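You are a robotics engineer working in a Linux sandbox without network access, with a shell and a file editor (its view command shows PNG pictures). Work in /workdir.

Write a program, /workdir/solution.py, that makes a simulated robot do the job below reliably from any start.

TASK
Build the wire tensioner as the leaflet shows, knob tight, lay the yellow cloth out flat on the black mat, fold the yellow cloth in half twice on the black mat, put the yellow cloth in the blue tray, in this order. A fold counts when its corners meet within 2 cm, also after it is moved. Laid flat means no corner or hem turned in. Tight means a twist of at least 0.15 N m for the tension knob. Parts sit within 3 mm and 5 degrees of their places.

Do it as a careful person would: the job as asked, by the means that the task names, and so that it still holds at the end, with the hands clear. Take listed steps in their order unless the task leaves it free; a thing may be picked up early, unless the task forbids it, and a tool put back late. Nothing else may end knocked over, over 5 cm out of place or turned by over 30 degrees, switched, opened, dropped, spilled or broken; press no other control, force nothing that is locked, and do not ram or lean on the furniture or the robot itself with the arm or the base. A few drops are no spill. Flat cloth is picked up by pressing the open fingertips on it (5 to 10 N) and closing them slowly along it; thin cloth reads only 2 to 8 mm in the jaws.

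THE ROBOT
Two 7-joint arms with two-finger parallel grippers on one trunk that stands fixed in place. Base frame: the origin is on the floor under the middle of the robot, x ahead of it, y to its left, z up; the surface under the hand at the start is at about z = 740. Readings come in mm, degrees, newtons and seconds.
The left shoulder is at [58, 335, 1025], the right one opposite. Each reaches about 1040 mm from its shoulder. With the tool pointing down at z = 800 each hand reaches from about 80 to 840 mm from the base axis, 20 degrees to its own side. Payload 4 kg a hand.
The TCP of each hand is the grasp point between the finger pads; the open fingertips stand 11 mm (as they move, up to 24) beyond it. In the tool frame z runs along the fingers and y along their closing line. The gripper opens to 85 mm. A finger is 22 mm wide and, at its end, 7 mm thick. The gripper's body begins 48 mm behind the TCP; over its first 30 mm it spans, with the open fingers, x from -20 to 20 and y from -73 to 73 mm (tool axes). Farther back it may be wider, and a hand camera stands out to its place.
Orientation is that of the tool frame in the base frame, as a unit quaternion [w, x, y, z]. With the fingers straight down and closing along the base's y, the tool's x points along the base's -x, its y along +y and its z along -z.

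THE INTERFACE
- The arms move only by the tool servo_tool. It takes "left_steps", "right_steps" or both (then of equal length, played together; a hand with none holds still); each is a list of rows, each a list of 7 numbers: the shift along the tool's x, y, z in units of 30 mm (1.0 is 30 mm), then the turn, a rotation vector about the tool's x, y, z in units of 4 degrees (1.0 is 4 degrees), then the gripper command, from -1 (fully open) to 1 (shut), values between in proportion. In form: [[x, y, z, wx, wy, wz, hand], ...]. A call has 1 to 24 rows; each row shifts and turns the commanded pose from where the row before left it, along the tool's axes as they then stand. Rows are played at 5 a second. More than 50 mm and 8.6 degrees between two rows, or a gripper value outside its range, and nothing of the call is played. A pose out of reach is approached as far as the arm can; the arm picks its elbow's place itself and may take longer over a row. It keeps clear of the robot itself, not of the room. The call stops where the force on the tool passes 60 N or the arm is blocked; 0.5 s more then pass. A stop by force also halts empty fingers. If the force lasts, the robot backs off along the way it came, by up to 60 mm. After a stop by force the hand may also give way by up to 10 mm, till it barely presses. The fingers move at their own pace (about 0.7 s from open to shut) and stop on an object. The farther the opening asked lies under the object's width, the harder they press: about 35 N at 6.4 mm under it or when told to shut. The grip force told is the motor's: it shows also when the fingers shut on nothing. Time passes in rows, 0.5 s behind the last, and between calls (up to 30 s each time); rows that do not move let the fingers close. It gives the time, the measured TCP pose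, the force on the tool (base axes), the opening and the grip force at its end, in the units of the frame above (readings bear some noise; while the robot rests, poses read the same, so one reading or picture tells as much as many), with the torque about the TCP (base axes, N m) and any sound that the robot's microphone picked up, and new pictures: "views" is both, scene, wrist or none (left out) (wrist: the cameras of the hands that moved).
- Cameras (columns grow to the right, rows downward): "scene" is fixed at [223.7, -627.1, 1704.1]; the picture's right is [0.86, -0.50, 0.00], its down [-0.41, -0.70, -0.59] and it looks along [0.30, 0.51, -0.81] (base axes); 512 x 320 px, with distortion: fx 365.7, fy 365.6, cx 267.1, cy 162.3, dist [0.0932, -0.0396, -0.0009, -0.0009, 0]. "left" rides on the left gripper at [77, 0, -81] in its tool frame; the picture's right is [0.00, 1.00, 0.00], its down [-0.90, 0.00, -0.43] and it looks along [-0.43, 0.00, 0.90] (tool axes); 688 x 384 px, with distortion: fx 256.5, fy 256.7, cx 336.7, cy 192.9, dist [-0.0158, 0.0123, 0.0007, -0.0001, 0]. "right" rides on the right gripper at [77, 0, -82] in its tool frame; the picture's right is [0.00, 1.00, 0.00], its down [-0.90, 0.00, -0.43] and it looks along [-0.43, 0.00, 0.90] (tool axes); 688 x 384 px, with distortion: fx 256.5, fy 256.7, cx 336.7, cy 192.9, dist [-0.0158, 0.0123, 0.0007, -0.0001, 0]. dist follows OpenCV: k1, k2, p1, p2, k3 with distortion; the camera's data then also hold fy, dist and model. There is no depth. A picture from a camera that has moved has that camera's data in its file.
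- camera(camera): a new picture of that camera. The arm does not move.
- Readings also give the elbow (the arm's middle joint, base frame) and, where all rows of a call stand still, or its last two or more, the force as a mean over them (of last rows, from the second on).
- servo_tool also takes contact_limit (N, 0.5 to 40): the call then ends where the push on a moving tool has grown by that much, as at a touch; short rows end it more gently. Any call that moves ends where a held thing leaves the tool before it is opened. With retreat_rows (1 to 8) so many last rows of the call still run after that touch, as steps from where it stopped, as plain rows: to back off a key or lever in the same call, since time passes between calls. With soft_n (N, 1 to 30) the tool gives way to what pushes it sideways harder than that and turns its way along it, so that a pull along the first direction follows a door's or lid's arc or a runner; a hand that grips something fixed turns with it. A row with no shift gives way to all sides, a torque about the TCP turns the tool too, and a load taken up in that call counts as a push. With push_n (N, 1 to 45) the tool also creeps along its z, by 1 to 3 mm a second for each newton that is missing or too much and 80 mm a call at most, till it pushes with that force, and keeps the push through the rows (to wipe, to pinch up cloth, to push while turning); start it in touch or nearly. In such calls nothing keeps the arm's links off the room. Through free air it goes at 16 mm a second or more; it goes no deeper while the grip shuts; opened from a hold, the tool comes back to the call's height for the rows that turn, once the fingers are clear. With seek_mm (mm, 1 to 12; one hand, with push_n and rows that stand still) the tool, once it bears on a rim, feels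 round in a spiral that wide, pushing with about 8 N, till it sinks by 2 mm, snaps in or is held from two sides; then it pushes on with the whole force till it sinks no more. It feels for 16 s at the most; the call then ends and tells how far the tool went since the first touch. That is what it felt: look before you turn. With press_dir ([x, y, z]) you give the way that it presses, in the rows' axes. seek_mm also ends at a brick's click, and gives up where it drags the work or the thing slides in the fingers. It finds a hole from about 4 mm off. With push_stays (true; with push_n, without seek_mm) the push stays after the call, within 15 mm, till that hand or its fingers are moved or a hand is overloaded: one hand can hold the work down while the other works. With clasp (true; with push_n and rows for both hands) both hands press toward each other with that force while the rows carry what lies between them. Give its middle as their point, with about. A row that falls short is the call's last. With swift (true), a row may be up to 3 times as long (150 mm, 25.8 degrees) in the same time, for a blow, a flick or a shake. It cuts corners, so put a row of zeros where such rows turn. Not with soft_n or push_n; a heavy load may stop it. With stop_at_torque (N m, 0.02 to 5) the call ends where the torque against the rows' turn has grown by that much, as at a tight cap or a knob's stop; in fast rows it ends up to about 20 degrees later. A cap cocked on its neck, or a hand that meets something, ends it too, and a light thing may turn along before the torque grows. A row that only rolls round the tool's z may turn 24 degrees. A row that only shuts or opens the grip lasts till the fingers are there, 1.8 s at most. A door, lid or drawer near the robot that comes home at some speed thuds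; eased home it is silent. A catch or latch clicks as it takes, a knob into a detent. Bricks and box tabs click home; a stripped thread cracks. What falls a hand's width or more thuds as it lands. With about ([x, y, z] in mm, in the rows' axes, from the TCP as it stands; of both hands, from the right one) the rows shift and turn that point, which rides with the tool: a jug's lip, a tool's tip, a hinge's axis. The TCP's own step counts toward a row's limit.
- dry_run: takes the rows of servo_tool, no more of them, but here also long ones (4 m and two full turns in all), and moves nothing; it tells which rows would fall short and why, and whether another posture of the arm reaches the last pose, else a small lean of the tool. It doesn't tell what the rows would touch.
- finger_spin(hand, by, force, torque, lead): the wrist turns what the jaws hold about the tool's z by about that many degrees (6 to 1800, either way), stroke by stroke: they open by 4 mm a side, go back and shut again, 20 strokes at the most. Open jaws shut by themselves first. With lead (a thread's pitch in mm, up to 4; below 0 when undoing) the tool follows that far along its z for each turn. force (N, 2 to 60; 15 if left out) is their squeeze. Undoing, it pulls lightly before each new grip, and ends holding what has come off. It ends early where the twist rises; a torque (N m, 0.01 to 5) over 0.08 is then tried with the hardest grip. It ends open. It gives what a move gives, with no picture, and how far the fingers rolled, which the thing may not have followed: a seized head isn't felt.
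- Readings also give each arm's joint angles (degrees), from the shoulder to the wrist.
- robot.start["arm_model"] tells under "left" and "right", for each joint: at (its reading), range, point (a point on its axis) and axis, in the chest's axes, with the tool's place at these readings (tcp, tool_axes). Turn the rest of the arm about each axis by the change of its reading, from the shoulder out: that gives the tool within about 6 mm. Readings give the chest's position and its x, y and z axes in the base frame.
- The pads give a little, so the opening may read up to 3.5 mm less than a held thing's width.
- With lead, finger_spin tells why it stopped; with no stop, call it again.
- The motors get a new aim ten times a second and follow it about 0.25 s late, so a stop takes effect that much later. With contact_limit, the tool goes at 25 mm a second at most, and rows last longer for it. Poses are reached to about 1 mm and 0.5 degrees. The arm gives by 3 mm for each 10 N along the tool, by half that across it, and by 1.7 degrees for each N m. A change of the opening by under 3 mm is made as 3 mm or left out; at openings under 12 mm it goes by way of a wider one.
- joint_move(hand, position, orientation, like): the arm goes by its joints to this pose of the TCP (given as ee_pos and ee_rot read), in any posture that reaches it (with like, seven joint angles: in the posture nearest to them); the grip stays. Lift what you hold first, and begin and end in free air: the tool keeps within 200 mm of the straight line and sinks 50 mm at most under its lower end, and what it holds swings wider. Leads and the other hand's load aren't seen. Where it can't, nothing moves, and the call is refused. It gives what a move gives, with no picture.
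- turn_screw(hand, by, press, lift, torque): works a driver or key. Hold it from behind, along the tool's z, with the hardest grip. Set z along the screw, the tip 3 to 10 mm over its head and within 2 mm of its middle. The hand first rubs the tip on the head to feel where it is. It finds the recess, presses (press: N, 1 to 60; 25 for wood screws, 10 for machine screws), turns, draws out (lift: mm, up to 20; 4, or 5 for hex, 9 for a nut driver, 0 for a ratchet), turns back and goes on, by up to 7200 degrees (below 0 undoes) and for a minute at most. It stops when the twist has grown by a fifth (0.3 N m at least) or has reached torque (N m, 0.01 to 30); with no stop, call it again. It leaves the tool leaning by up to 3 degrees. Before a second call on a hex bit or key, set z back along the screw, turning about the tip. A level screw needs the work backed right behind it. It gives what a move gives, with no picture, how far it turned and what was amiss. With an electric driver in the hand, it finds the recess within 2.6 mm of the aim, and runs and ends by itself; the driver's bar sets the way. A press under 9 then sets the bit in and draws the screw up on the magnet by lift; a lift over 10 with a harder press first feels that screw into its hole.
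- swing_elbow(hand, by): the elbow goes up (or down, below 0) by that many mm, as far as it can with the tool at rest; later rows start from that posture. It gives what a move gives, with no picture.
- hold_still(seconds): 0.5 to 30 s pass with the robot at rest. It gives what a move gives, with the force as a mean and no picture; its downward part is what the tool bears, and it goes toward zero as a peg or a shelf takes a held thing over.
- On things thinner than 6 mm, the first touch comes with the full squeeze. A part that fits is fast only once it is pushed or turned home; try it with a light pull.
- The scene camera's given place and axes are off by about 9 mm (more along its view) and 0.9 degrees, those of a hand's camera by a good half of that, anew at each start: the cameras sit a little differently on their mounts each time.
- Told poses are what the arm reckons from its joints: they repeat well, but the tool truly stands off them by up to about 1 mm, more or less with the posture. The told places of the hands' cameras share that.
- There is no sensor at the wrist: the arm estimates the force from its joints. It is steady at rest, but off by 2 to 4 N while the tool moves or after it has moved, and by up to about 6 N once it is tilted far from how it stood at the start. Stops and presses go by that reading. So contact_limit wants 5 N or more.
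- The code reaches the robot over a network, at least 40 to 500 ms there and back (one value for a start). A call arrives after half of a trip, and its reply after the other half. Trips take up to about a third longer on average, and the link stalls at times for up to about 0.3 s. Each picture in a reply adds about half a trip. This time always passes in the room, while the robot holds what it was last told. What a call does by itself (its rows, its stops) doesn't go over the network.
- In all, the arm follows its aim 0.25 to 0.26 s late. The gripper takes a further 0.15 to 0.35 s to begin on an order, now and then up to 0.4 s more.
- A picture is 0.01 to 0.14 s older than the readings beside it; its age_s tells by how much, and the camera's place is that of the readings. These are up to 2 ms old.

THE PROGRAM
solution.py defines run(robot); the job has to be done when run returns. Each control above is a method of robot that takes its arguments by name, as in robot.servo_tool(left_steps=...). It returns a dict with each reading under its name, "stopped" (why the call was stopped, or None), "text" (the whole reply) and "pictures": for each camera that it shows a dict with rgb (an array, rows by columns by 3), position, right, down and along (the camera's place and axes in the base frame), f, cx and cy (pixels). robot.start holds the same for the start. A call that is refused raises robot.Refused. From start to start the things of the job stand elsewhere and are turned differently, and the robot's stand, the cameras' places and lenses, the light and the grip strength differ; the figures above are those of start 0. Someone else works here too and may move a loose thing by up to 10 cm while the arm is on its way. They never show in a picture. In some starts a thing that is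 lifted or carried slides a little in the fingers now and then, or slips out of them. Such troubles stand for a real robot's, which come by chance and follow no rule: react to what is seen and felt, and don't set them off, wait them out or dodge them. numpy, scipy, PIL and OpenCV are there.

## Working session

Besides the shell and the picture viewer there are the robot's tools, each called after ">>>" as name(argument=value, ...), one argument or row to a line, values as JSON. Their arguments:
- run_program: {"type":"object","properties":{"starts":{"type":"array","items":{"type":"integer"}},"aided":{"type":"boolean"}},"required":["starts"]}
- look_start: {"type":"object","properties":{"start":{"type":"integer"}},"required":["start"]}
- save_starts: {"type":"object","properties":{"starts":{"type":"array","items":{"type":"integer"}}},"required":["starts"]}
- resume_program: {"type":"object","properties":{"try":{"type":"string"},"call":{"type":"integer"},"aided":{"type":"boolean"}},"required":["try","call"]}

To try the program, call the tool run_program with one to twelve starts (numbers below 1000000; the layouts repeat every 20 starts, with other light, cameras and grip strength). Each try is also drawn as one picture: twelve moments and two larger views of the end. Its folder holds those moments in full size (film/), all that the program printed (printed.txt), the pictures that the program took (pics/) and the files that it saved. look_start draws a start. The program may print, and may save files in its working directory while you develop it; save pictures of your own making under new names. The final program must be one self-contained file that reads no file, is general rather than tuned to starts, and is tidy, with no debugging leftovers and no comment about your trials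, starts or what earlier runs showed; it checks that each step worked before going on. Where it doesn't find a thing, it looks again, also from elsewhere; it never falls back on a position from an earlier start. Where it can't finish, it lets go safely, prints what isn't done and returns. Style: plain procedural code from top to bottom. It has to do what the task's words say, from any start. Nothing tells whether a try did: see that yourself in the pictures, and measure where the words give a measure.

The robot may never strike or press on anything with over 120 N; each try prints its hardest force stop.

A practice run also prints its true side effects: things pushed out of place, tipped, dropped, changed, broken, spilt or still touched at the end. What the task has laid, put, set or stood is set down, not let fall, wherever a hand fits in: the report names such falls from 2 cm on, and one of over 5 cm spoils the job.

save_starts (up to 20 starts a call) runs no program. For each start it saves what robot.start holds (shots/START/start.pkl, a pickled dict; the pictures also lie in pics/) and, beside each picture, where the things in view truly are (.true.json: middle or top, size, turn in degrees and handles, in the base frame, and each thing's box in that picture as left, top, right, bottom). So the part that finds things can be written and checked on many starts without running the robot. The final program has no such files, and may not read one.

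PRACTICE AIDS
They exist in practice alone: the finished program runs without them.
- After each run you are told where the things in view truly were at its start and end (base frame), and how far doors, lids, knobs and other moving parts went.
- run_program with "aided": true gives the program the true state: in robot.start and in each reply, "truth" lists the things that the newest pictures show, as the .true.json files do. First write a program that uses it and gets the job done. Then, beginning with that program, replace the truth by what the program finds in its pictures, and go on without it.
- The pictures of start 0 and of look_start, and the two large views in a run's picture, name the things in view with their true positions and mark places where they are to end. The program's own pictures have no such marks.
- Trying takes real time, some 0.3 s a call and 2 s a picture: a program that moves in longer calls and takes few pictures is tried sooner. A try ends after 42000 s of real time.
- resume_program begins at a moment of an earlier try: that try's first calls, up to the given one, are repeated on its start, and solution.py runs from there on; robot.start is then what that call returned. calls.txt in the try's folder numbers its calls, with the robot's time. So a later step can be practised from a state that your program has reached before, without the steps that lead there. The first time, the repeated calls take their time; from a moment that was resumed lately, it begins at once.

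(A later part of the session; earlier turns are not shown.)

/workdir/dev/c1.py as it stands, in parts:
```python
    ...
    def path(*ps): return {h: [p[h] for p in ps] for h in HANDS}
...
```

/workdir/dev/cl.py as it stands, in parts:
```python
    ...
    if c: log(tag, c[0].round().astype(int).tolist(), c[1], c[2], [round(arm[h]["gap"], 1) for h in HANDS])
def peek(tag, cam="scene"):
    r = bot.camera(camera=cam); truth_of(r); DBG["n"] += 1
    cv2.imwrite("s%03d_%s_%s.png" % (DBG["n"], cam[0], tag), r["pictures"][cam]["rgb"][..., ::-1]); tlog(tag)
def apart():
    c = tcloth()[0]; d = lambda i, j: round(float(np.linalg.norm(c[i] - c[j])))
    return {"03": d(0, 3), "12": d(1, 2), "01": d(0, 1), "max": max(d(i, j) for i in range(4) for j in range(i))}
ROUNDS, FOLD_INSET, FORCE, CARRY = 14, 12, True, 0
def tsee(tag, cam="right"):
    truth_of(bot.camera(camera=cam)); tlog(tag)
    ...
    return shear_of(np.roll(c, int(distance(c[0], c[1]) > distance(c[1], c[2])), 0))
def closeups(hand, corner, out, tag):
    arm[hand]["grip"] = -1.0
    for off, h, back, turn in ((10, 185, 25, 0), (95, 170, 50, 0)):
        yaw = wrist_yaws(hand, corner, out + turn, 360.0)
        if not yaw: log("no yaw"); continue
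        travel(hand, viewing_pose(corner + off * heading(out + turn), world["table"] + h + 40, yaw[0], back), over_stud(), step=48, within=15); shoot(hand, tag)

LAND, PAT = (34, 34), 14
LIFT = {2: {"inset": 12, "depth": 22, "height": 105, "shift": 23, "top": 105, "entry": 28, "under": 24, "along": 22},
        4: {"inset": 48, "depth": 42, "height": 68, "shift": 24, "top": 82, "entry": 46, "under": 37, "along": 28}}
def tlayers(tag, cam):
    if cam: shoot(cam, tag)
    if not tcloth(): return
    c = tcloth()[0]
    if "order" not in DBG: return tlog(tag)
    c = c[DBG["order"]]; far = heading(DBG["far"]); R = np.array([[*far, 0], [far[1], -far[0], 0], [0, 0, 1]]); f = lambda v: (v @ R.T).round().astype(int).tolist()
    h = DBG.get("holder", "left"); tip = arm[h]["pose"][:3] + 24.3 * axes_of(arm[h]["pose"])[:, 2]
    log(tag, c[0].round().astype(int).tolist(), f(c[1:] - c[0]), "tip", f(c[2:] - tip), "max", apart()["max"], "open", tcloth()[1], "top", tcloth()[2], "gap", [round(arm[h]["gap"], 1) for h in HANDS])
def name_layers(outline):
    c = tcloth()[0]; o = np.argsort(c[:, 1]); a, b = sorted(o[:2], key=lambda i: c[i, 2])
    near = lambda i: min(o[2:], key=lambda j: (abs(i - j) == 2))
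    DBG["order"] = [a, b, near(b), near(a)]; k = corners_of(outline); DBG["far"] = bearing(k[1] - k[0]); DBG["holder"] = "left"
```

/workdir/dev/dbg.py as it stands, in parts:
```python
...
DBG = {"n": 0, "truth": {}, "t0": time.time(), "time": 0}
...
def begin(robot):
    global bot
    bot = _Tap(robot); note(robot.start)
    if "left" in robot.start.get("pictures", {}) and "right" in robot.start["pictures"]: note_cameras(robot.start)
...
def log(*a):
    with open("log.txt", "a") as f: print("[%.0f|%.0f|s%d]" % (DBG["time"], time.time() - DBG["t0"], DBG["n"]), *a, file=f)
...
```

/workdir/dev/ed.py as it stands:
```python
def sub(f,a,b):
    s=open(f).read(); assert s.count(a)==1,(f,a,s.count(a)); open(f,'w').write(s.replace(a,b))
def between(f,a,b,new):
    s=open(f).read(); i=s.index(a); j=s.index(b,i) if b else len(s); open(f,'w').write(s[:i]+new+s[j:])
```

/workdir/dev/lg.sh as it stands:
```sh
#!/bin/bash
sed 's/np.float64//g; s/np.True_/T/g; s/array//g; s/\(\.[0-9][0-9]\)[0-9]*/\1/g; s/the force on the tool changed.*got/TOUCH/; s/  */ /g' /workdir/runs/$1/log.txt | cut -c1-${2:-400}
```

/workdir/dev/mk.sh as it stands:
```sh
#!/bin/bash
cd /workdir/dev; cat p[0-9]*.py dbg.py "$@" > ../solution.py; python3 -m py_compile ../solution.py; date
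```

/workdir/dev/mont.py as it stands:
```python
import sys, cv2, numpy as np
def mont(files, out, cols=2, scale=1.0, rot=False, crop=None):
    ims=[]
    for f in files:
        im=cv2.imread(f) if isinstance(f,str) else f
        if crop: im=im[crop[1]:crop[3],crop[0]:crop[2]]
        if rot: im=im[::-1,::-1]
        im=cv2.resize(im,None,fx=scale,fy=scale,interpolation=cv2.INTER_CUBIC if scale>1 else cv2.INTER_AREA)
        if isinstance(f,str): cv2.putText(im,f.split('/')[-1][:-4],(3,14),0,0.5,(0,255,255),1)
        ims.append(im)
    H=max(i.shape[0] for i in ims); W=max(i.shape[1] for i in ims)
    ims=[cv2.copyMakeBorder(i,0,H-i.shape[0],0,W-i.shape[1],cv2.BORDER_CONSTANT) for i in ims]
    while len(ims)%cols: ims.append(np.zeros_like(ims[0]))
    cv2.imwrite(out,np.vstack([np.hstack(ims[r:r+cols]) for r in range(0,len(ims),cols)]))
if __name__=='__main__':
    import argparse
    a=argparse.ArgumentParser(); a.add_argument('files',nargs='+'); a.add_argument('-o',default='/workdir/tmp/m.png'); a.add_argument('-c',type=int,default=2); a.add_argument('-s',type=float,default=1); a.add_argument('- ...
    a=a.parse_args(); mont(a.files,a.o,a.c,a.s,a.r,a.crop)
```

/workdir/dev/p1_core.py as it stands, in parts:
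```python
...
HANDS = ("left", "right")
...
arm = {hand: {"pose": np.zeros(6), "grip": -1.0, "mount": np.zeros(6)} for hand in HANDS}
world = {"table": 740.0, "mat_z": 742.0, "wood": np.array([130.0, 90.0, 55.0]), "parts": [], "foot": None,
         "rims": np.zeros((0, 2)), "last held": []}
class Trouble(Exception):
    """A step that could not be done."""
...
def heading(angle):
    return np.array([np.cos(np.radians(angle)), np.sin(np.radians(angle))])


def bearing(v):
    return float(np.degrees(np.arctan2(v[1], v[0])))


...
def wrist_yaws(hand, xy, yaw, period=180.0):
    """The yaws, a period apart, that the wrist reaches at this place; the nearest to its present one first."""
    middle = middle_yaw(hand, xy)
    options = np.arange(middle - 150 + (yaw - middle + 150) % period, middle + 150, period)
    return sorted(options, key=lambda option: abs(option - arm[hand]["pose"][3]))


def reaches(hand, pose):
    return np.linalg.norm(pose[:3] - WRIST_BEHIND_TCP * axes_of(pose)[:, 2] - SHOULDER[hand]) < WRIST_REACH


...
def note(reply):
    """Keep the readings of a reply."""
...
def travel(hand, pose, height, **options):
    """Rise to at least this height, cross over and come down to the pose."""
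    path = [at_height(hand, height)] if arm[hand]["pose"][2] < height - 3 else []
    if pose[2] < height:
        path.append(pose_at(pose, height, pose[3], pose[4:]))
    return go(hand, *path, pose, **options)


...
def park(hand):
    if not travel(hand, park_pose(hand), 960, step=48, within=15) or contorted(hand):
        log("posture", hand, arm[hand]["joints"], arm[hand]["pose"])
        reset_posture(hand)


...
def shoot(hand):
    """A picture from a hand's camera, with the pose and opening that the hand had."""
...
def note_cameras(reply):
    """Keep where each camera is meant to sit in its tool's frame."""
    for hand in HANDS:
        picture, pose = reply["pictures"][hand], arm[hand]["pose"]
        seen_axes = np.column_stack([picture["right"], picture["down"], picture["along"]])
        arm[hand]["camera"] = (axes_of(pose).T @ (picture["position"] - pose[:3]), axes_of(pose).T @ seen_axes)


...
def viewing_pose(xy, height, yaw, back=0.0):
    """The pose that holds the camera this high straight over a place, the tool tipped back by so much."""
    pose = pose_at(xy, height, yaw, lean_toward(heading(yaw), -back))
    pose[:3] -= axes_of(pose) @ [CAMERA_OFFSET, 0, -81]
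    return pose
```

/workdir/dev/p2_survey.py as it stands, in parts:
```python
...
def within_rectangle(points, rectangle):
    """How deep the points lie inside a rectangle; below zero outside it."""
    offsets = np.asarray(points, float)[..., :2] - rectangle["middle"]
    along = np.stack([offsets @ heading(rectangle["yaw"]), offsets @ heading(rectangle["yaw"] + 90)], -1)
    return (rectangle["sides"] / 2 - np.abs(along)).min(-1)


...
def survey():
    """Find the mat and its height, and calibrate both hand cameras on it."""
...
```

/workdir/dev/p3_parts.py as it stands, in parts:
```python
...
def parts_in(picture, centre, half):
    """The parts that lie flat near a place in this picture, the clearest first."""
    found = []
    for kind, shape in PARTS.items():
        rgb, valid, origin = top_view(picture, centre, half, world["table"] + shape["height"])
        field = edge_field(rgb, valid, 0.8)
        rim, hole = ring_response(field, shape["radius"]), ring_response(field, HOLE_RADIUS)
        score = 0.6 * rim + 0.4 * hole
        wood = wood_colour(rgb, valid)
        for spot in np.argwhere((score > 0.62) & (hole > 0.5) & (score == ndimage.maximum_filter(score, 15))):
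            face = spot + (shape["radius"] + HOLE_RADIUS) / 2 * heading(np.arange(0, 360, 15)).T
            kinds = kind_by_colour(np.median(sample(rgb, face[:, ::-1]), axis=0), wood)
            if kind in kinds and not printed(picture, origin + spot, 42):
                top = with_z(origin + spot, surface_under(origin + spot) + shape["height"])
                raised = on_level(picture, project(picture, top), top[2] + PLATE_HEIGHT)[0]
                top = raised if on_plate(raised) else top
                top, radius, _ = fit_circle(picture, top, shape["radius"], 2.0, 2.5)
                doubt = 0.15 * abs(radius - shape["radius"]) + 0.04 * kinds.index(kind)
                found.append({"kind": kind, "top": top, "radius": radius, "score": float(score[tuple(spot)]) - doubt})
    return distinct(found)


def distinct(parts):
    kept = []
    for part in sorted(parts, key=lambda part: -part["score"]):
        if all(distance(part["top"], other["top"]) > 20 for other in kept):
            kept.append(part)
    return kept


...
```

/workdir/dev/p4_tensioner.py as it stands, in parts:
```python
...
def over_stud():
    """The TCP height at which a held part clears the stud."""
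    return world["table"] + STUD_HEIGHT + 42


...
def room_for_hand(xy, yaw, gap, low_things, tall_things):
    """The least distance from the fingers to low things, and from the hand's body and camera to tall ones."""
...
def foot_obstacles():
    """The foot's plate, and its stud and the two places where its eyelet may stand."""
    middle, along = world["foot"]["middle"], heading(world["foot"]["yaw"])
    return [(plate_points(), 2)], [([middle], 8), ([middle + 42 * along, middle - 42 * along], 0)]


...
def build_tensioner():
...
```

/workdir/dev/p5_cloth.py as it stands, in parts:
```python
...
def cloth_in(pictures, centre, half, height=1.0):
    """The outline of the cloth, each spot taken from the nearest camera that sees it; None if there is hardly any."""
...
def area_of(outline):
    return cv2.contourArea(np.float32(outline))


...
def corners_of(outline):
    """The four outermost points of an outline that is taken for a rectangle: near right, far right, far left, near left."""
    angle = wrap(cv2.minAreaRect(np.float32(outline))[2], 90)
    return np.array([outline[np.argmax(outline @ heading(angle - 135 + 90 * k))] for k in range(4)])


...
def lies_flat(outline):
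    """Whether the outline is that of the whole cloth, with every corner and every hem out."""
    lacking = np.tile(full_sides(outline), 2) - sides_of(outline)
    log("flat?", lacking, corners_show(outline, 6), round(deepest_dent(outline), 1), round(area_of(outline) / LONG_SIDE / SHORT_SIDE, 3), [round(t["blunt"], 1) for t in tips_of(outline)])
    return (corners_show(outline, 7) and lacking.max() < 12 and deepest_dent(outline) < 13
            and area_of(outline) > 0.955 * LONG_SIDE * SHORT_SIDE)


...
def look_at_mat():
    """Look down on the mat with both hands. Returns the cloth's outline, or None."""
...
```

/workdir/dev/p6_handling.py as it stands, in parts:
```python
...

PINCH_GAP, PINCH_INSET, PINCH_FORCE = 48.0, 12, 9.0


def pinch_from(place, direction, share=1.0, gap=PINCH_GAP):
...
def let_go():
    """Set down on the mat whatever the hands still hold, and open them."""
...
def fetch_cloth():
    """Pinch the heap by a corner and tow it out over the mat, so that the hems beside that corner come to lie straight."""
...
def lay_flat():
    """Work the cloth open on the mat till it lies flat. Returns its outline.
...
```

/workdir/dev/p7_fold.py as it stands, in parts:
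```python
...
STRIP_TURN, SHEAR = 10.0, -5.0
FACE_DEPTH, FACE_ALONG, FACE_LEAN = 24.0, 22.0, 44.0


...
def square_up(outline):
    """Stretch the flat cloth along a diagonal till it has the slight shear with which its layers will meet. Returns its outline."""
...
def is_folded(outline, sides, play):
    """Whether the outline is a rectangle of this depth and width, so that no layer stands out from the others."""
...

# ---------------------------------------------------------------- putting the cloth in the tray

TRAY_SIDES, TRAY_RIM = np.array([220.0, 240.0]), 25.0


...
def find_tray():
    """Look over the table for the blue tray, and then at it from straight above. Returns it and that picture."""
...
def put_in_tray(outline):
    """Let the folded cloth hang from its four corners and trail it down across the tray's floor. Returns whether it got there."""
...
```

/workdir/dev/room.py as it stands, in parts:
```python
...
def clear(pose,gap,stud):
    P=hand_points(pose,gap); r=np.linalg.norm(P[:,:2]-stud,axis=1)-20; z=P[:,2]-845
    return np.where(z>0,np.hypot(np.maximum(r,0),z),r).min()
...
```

```bash
cd /workdir/dev; ls ../runs/048_start62 | grep -i stack; ls ../runs/075_start62 | grep png; cat full.py zs.py cr.py off.py; ./lg.sh 075_start62 220 | tail -30
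```

```text
s037_r_stack.pkl
s037_r_stack.png
s038_r_stack.pkl
s038_r_stack.png
s042_r_stack.pkl
s042_r_stack.png
s043_r_stack.pkl
s043_r_stack.png
film.png
s001_l_run.png
s002_r_run.png
s003_r_clamp.png
s004_l_edge.png
s005_r_clamped.png
s006_r_free_corner.png
s007_r_under.png
s008_r_slid.png
s009_r_shut.png
s010_l_find_tray.png
s011_r_laid.png
s012_r_opened.png
s013_r_off.png
s014_l_find_tray.png
s015_l_find_tray.png
# full.py RUN cols scale names...: whole pictures
exec(open('/workdir/dev/off.py').read())
ims=[]; sc=float(sys.argv[3])
for run in sys.argv[1].split(','):
  for f in sorted(glob.glob(f'/workdir/runs/{run}/s[0-9]*.png')):
    if any(o in os.path.basename(f) for o in sys.argv[4:]):
        im=cv2.resize(cv2.imread(f),None,fx=sc,fy=sc,interpolation=cv2.INTER_CUBIC if sc>1 else cv2.INTER_AREA); cv2.putText(im,run[:3]+run[9:]+' '+os.path.basename(f)[:-4],(3,14),0,0.5,(0,255,255),1); ims.append(im)
mont(ims,'/workdir/tmp/m.png',int(sys.argv[2]))
# zs.py RUN[,RUN] cols half zoom names...: pictures cropped round the true corners
exec(open('/workdir/dev/off.py').read())
ims=[]; H=int(sys.argv[3]); Z=float(sys.argv[4])
for run in sys.argv[1].split(','):
  for f in sorted(glob.glob(f'/workdir/runs/{run}*/s[0-9]*.png')):
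    if any(o in os.path.basename(f) for o in sys.argv[5:]):
        p=load(f,True)
        if 'yellow cloth' not in p['truth']: continue
        c=np.array(p['truth']['yellow cloth'][0]['own_corners']); q=project(p,c); m=np.median(q,0).astype(int)
        im=bgr(cv2.resize(cv2.getRectSubPix(p['rgb'],(2*H,2*H),tuple(map(float,np.clip(m,0,(687,383))))),None,fx=Z,fy=Z,interpolation=cv2.INTER_CUBIC))
        for k in q: cv2.circle(im,tuple(int(v) for v in (k-np.clip(m,0,(687,383))+H)*Z),2,(255,0,255),-1)
        cv2.putText(im,f.split('runs/')[1].replace('_start',' ')[:-4],(3,14),0,0.45,(0,255,255),1); ims.append(im)
mont(ims,'/workdir/tmp/m.png',int(sys.argv[2]))
# cr.py RUN[,RUN] cols x0,y0,x1,y1 zoom names...: fixed crop
exec(open('/workdir/dev/off.py').read())
ims=[]; x0,y0,x1,y1=map(int,sys.argv[3].split(',')); sc=float(sys.argv[4])
for run in sys.argv[1].split(','):
  for f in sorted(glob.glob(f'/workdir/runs/{run}*/s[0-9]*.png')):
    if any(o in os.path.basename(f) for o in sys.argv[5:]):
        im=cv2.resize(cv2.imread(f)[y0:y1,x0:x1],None,fx=sc,fy=sc,interpolation=cv2.INTER_CUBIC if sc>1 else cv2.INTER_AREA); cv2.putText(im,f.split('runs/')[1].replace('_start',' ')[:-4],(3,14),0,0.45,(0,255,255),1); ims.append(im)
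mont(ims,'/workdir/tmp/m.png',int(sys.argv[2]))
# offline helpers: exec(open('/workdir/dev/off.py').read())
import glob, pickle, os, sys, time
sys.path.insert(0,'/workdir/dev')
for _f in sorted(glob.glob('/workdir/dev/p[0-9]*.py')): exec(compile(open(_f).read(),_f,'exec'))
from mont import mont
np.set_printoptions(precision=2, suppress=True, linewidth=200)
def log(*a): print(*a)
def load(f, state=False):
    f=f[:-4]; d=pickle.load(open(f+'.pkl','rb')); p=d['pic']; p['rgb']=np.ascontiguousarray(cv2.imread(f+'.png')[...,::-1]); p['truth']=d['truth']; p['file']=f
    if state: arm.update(d['arm']); world.update(d['world'])
    return p
def pics(run, pat, state=False): return [load(f,state) for f in sorted(glob.glob(f'/workdir/runs/{run}/s[0-9]*{pat}*.png'))]
def bgr(a): return np.ascontiguousarray(np.clip(a,0,255).astype(np.uint8)[...,::-1])
import json
def start_pic(i,h='right'):
    s=pickle.load(open(f'/workdir/shots/{i}/start.pkl','rb')); p=dict(s['pictures'][h]); p.update(hand=h,gap=85.,file=f'shots/{i}')
    T={}
    for x in json.load(open(f'/workdir/shots/{i}/pics/000_{h}.true.json'))['things']: T.setdefault(x['name'],[]).append(x)
    p['truth']=T; return p
def calib(r):
    for h in HANDS: arm[h]['mount']=np.zeros(6)
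    world['mat']=find_mat(pics(r,'wide'))
    for h in HANDS: arm[h]['mount']=fit_mount(pics(r,h[0]+'_cal')+pics(r,h[0]+'_wide'))[0]
def fused(P, z=742.5, half=290, scale=1.0):
    c=world['mat']['middle']; out=0; tot=0
    for p in P:
        rgb,v,o=top_view(p,c,half,z,scale); g=o+scale*np.moveaxis(np.indices(v.shape),0,-1)
        w=v*np.exp(-np.linalg.norm(g-p['position'][:2],axis=-1)/3).astype(np.float64); out=out+rgb*w[...,None]; tot=tot+w
    im=bgr(out/(tot[...,None]+1e-300))
    T=[p['truth']['yellow cloth'][0] for p in P if 'yellow cloth' in p['truth']]
    if T:
        for i,k in enumerate(T[-1]['own_corners']):
            q=((np.array(k[:2])-o)/scale)[::-1].round().astype(int); cv2.circle(im,tuple(map(int,q)),4,(255,0,255),1); cv2.putText(im,str(i),(int(q[0])+5,int(q[1])),0,0.45,(255,255,0),1)
        cv2.putText(im,P[0]['file'].split('runs/')[1][:16]+' %.2f'%T[-1]['lies_open'],(3,14),0,0.5,(0,255,255),1)
    return im,o
[286|1|s0] V tray_job(outline)
[286|2|s2] start [584, -117, 743] [[1, 12, 2], [8, 2, 2], [1, -1, 15]] tip [[26, 338, -258], [20, 336, -245]] max 18 open 0.28 top 763.0 gap [85.2, 85.2]
[292|9|s3] clamp [584, -117, 742] [[1, 12, 1], [8, 2, 3], [1, 1, 4]] tip [[30, 15, -3], [23, 15, -2]] max 13 open 0.28 top 763.0 gap [85.2, 0.0]
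[301|41|s3] edge 11.3
[301|43|s5] clamped [584, -117, 742] [[1, 12, 1], [8, 2, 3], [1, 1, 4]] tip [[30, 15, -3], [23, 15, -2]] max 13 open 0.23 top 779.0 gap [11.3, 0.0]
[308|71|s6] raised [581, -118, 743] [[2, 11, 4], [8, 1, 1], [5, -5, 14]] tip [[35, -118, -137], [33, -123, -124]] max 19 open 0.19 top 861.0 gap [5.3, 85.2]
[316|100|s7] under [581, -118, 743] [[2, 11, 4], [8, 1, 1], [5, -5, 14]] tip [[60, 38, -11], [58, 32, 2]] max 19 open 0.19 top 861.0 gap [5.3, 72.0]
[319|119|s8] slid [592, -111, 749] [[3, 13, 11], [6, 3, 3], [3, -5, 14]] tip [[42, 38, -8], [40, 30, 3]] max 18 open 0.19 top 861.0 gap [5.3, 30.5]
[322|131|s9] shut [585, -105, 762] [[3, 4, 17], [6, -3, 10], [-3, -3, 13]] tip [[36, 17, 20], [27, 16, 23]] max 18 open 0.17 top 860.0 gap [5.3, 6.5]
[328|159|s10] tray {'middle': ([473.3, 445.9]), 'sides': ([241.2, 221.1]), 'yaw': 5.71}
[344|219|s11] laid [556, 382, 769] [[1, 7, 15], [4, -1, 8], [-4, -2, 10]] tip [[32, 22, 23], [24, 20, 25]] max 17 open 0.25 top 793.0 gap [85.2, 4.8]
[346|226|s12] opened [555, 381, 769] [[0, 11, 14], [9, -1, 8], [3, -11, 15]] tip [[34, 30, 19], [28, 20, 26]] max 22 open 0.26 top 788.0 gap [85.2, 23.5]
[349|233|s13] off [563, 377, 745] [[0, 6, 23], [6, -2, 11], [-2, -6, 18]] tip [[3, 4, -5], [-4, 0, 2]] max 24 open 0.27 top 768.0 gap [85.2, 23.5]
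[357|240|s14] tray {'middle': ([473.8, 445.4]), 'sides': ([241.3, 221.6]), 'yaw': 5.85}
[357|240|s14] TRAY [563, 377, 745] [[1, 16, 1], [8, 0, 3], [-1, -3, 12]] tip [[246, -793, -287], [237, -796, -278]] max 22 open 0.28 top 767.0 gap [85.2, 23.5]
[357|240|s14] folded? [-18.6 7.1 -0.1 2.5] 1.01 8.4 True
[357|240|s14] inside 8
[367|250|s15] tray {'middle': ([473.7, 445.3]), 'sides': ([241.4, 221.7]), 'yaw': 5.71}
[367|250|s15] END [563, 377, 745] [[1, 15, 1], [7, -1, 3], [-1, -2, 11]] tip [[245, -793, -287], [237, -795, -279]] max 20 open 0.28 top 767.0 gap [85.2, 23.5]
```

```bash
cd /workdir/dev; python3 zs.py 048 6 50 2.6 stack; ls ../runs/048*/*stack*.png | wc -l
```

```text
48
```

View /workdir/tmp/m.png

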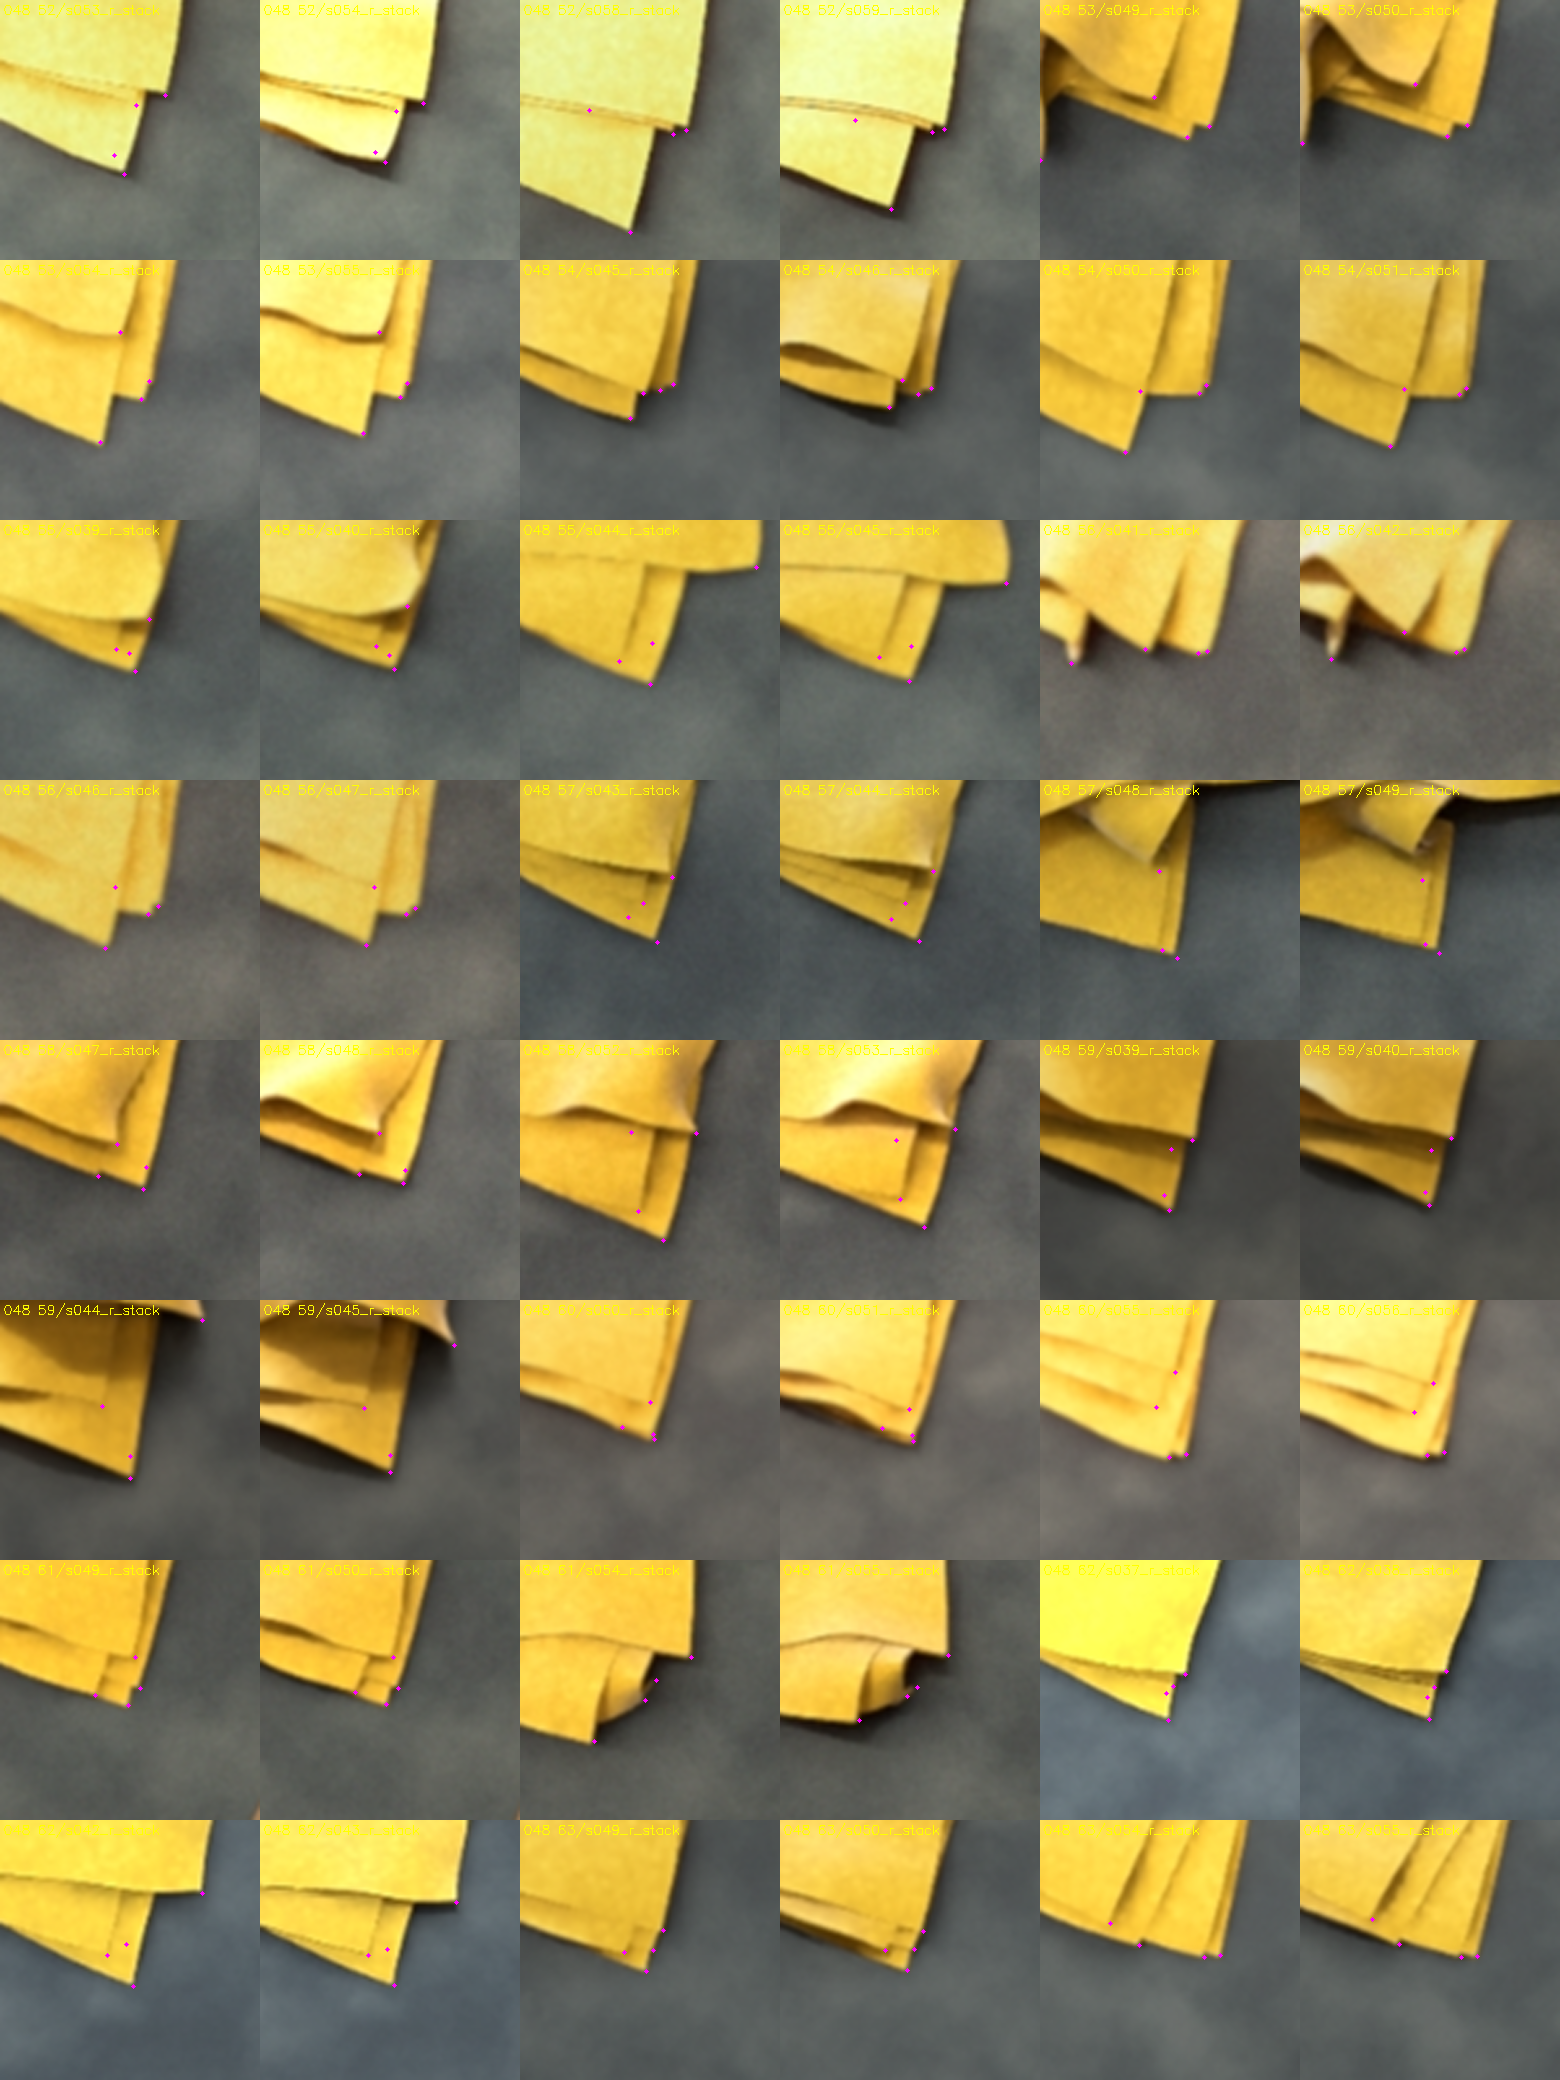

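```bash
cd /workdir/dev; mkdir -p old/ctx12; cp p[0-9]*.py cl.py old/ctx12/
cat > p8_job.py <<'EOF'


# ---------------------------------------------------------------- the job

ATTEMPTS = 10


def after(step, outline):
    """Do a step on the cloth and set down what is still held if it fails. Returns the cloth's outline on the mat."""
    if not step(outline):
        log("FAIL", step.__name__)
        let_go()
    return look_at_mat()


def fold_twice(outline):
    """Fold the flat cloth twice. Returns its outline, or None if a fold has come out badly."""
    outline = square_up(outline)
    if outline is None or not lies_flat(outline):
        return None
    outline = after(first_fold, outline)
    peek("FOLD1", outline)
    for _ in range(3):
        if not is_strip(outline):
            break
        outline = after(second_fold, outline)
        peek("FOLD2", outline)
        if is_packet(outline):
            return outline
    return None


def lies_in_tray():
    """Whether the cloth lies folded on the tray's floor."""
    tray, picture = find_tray()
    outline = cloth_in([picture], tray["middle"], 200, 4)
    peek("TRAY", outline)
    log("inside", outline is not None and round(within_rectangle(outline, tray).min()))
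    return is_packet(outline) and within_rectangle(outline, tray).min() > 0 and truly_met()


def put_away(outline):
    """Move the folded cloth into the tray. Returns whether it lies there, still folded."""
    for _ in range(3):
        if put_in_tray(outline):
            return lies_in_tray()
        log("FAIL tray")
        let_go()
        outline = look_at_mat()
        peek("AGAIN", outline)
        if not is_packet(outline):
            break
    return False


def do_job(left_to_do):
    """Do the steps in their order, and keep the list of those that are not done."""
    survey()
    build_tensioner()
    del left_to_do[0]
    cloth_steps = list(left_to_do)
    for _ in range(ATTEMPTS):
        left_to_do[:] = cloth_steps
        outline = lay_flat()
        log("FLAT")
        del left_to_do[0]
        outline = fold_twice(outline)
        if outline is not None and put_away(outline):
            left_to_do.clear()
            return
    raise Trouble("the cloth's corners did not stay together")


def run(robot):
    global bot
    bot = robot
    begin(robot)
    note(robot.start)
    note_cameras(robot.start)
    left_to_do = ["build the tensioner", "lay the cloth out flat", "fold the cloth twice", "put the cloth in the tray"]
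    try:
        do_job(left_to_do)
    except (Trouble, robot.Refused) as reason:
        print("Not done: %s (%s)." % (", ".join(left_to_do), reason))
        log("TROUBLE", reason)
        let_go()
    for hand in HANDS:
        park(hand)
    log("DONE", left_to_do)
EOF
python3 - <<'EOF'
import sys; sys.path.insert(0,'/workdir/dev')
from ed import sub
sub('p7_fold.py','''FACE_DEPTH, FACE_ALONG, FACE_LEAN = 24.0, 22.0, 44.0
''','''FACE_LEAN = 44.0
LAND, PAT = (34, 34), 14
LIFT = {2: {"inset": 12, "depth": 22, "height": 105, "shift": 23, "top": 105, "entry": 28, "under": 24, "along": 22},
        4: {"inset": 48, "depth": 42, "height": 68, "shift": 24, "top": 82, "entry": 46, "under": 37, "along": 28}}
''')
sub('p7_fold.py','''

# ---------------------------------------------------------------- putting the cloth in the tray
''','''

def is_strip(outline):
    return is_folded(outline, (150, 340), (12, 18))


def is_packet(outline):
    return is_folded(outline, (150, 166), (22, 24))


# ---------------------------------------------------------------- putting the cloth in the tray
''')
sub('p3_parts.py','''    return distinct(found)
''','''    return distinct([part for part in found if part["score"] > 0.45])
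''')
sub('p6_handling.py','PINCH_GAP, PINCH_INSET, PINCH_FORCE = 48.0, 12, 9.0\n','PINCH_GAP, PINCH_INSET, PINCH_FORCE = 48.0, 12, 9.0\nROUNDS = 60\n')
s=open('cl.py').read()
a=s.index('LAND, PAT = (34, 34), 14'); b=s.index('def tlayers')
s=s[:a]+s[b:]
s=s.replace('ROUNDS, FOLD_INSET, FORCE, CARRY = 14, 12, True, 0\n','')
a=s.index('def peek('); b=s.index('def apart')
s=s[:a]+s[b:]
a=s.index('def closeups('); b=s.index('def tlayers')
s=s[:a]+'''def closeups(hand, corner, out, tag, views=((20, 150, 10, 0), (25, 140, 0, 180), (95, 210, 50, -25))):
    arm[hand]["grip"] = -1.0
    for n, (off, h, back, turn) in enumerate(views):
        yaw = wrist_yaws(hand, corner, out + turn, 360.0)
        if not yaw: continue
        pose = viewing_pose(corner + off * heading(out + turn * (abs(turn) < 90)), world["table"] + h, yaw[0], back)
        if not reaches(hand, pose) or room_for_hand(pose[:2], pose[3], 85, [], foot_obstacles()[1]) < 8: continue
        travel(hand, pose, over_stud(), step=48, within=15); shoot(hand, tag + "_c%d" % n)
def peek(tag, outline):
    if outline is None: return log(tag, None)
    if tag == "FOLD1": name_layers(outline)
    DBG["holder"] = "left" if tag == "FOLD1" else "right"
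    tlayers(tag, None); c = corners_of(outline)
    if tag == "FOLD1" and area_of(outline) < 0.62 * 340 * 300 and area_of(outline) > 0.42 * 340 * 300:
        park("left"); closeups("right", c[1], bearing(c[1] - c[0]) - 45, tag, ((20, 150, 10, 0),)); park("right")
        closeups("left", c[2], bearing(c[2] - c[3]) + 45, tag, ((20, 150, 10, 0),))
    if tag in ("FOLD2", "TRAY") and 0.2 < area_of(outline) / 340 / 300 < 0.34:
        hand = "right" if tag == "FOLD2" else "left"
        park(HANDS[hand == "left"]); closeups(hand, c[1], bearing(c[1] - c[3]), tag); park(hand)
def truly_met():
    return apart()["max"] <= 20
'''+s[b:]
open('cl.py','w').write(s)
EOF
cat > c35.py <<'EOF'
ROUNDS, ATTEMPTS = 22, 2
EOF
cat > strip.py <<'EOF'
# strip.py [out]: the production file, without any debugging statement
import ast, glob, sys, re
DEBUG = {"log", "tlog", "tsee", "tlayers", "name_layers", "peek", "both", "begin", "shoot", "closeups"}
src = "".join(open(f).read() for f in sorted(glob.glob("/workdir/dev/p[0-9]*.py")))
def debug(n):
    if isinstance(n, ast.Expr) and isinstance(n.value, ast.Call) and getattr(n.value.func, "id", None) in DEBUG: return True
    return isinstance(n, ast.If) and all(map(debug, n.body + n.orelse))
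drop = set()
for n in ast.walk(ast.parse(src)):
    if isinstance(n, ast.stmt) and debug(n): drop |= set(range(n.lineno, n.end_lineno + 1))
out = "".join(l for k, l in enumerate(src.splitlines(True), 1) if k not in drop)
tree = ast.parse(out)
import builtins
loads = [n.id for n in ast.walk(tree) if isinstance(n, ast.Name) and isinstance(n.ctx, ast.Load)]
defs = {n.name for n in ast.walk(tree) if isinstance(n, (ast.FunctionDef, ast.ClassDef))} | {n.id for n in ast.walk(tree) if isinstance(n, ast.Name) and isinstance(n.ctx, ast.Store)}
args = {n.arg for n in ast.walk(tree) if isinstance(n, ast.arg)} | {(a.asname or a.name) for n in ast.walk(tree) if isinstance(n, (ast.Import, ast.ImportFrom)) for a in n.names} | {n.name for n in ast.walk(tree) if isinstance(n, ast.ExceptHandler)}
print("undefined:", sorted(set(loads) - defs - args - set(dir(builtins))))
print("unused:", sorted(defs - set(loads) - {"run", "_"}))
for f in ast.walk(tree):
    if isinstance(f, ast.FunctionDef):
        used = {n.id for n in ast.walk(f) if isinstance(n, ast.Name) and isinstance(n.ctx, ast.Load)}
        own = {a.arg for a in f.args.args} | {n.id for n in ast.walk(f) if isinstance(n, ast.Name) and isinstance(n.ctx, ast.Store)}
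        if own - used - {"_", "bot"}: print("unused in", f.name, own - used - {"_", "bot"})
print("long lines:", [k for k, l in enumerate(out.splitlines(), 1) if len(l) > 135], "lines", out.count("\n"))
open(sys.argv[1] if len(sys.argv) > 1 else "/workdir/tmp/final.py", "w").write(out)
EOF
python3 strip.py; ./mk.sh cl.py c35.py
```

```text
undefined: ['truly_met']
unused: ['lab_of', 'pat_corners', 'rest']
unused in rim_seen {'found'}
long lines: [217, 1409, 1787] lines 1989
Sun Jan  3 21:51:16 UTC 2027
```

```bash
cd /workdir/dev; python3 - <<'EOF'
import sys; sys.path.insert(0,'/workdir/dev')
from ed import sub
sub('p8_job.py','''    cloth_steps = list(left_to_do)
''','''    log("BUILT")
    fetch_cloth()
    cloth_steps = list(left_to_do)
''')
EOF
./mk.sh cl.py c35.py
```

```text
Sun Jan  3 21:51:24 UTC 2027
```

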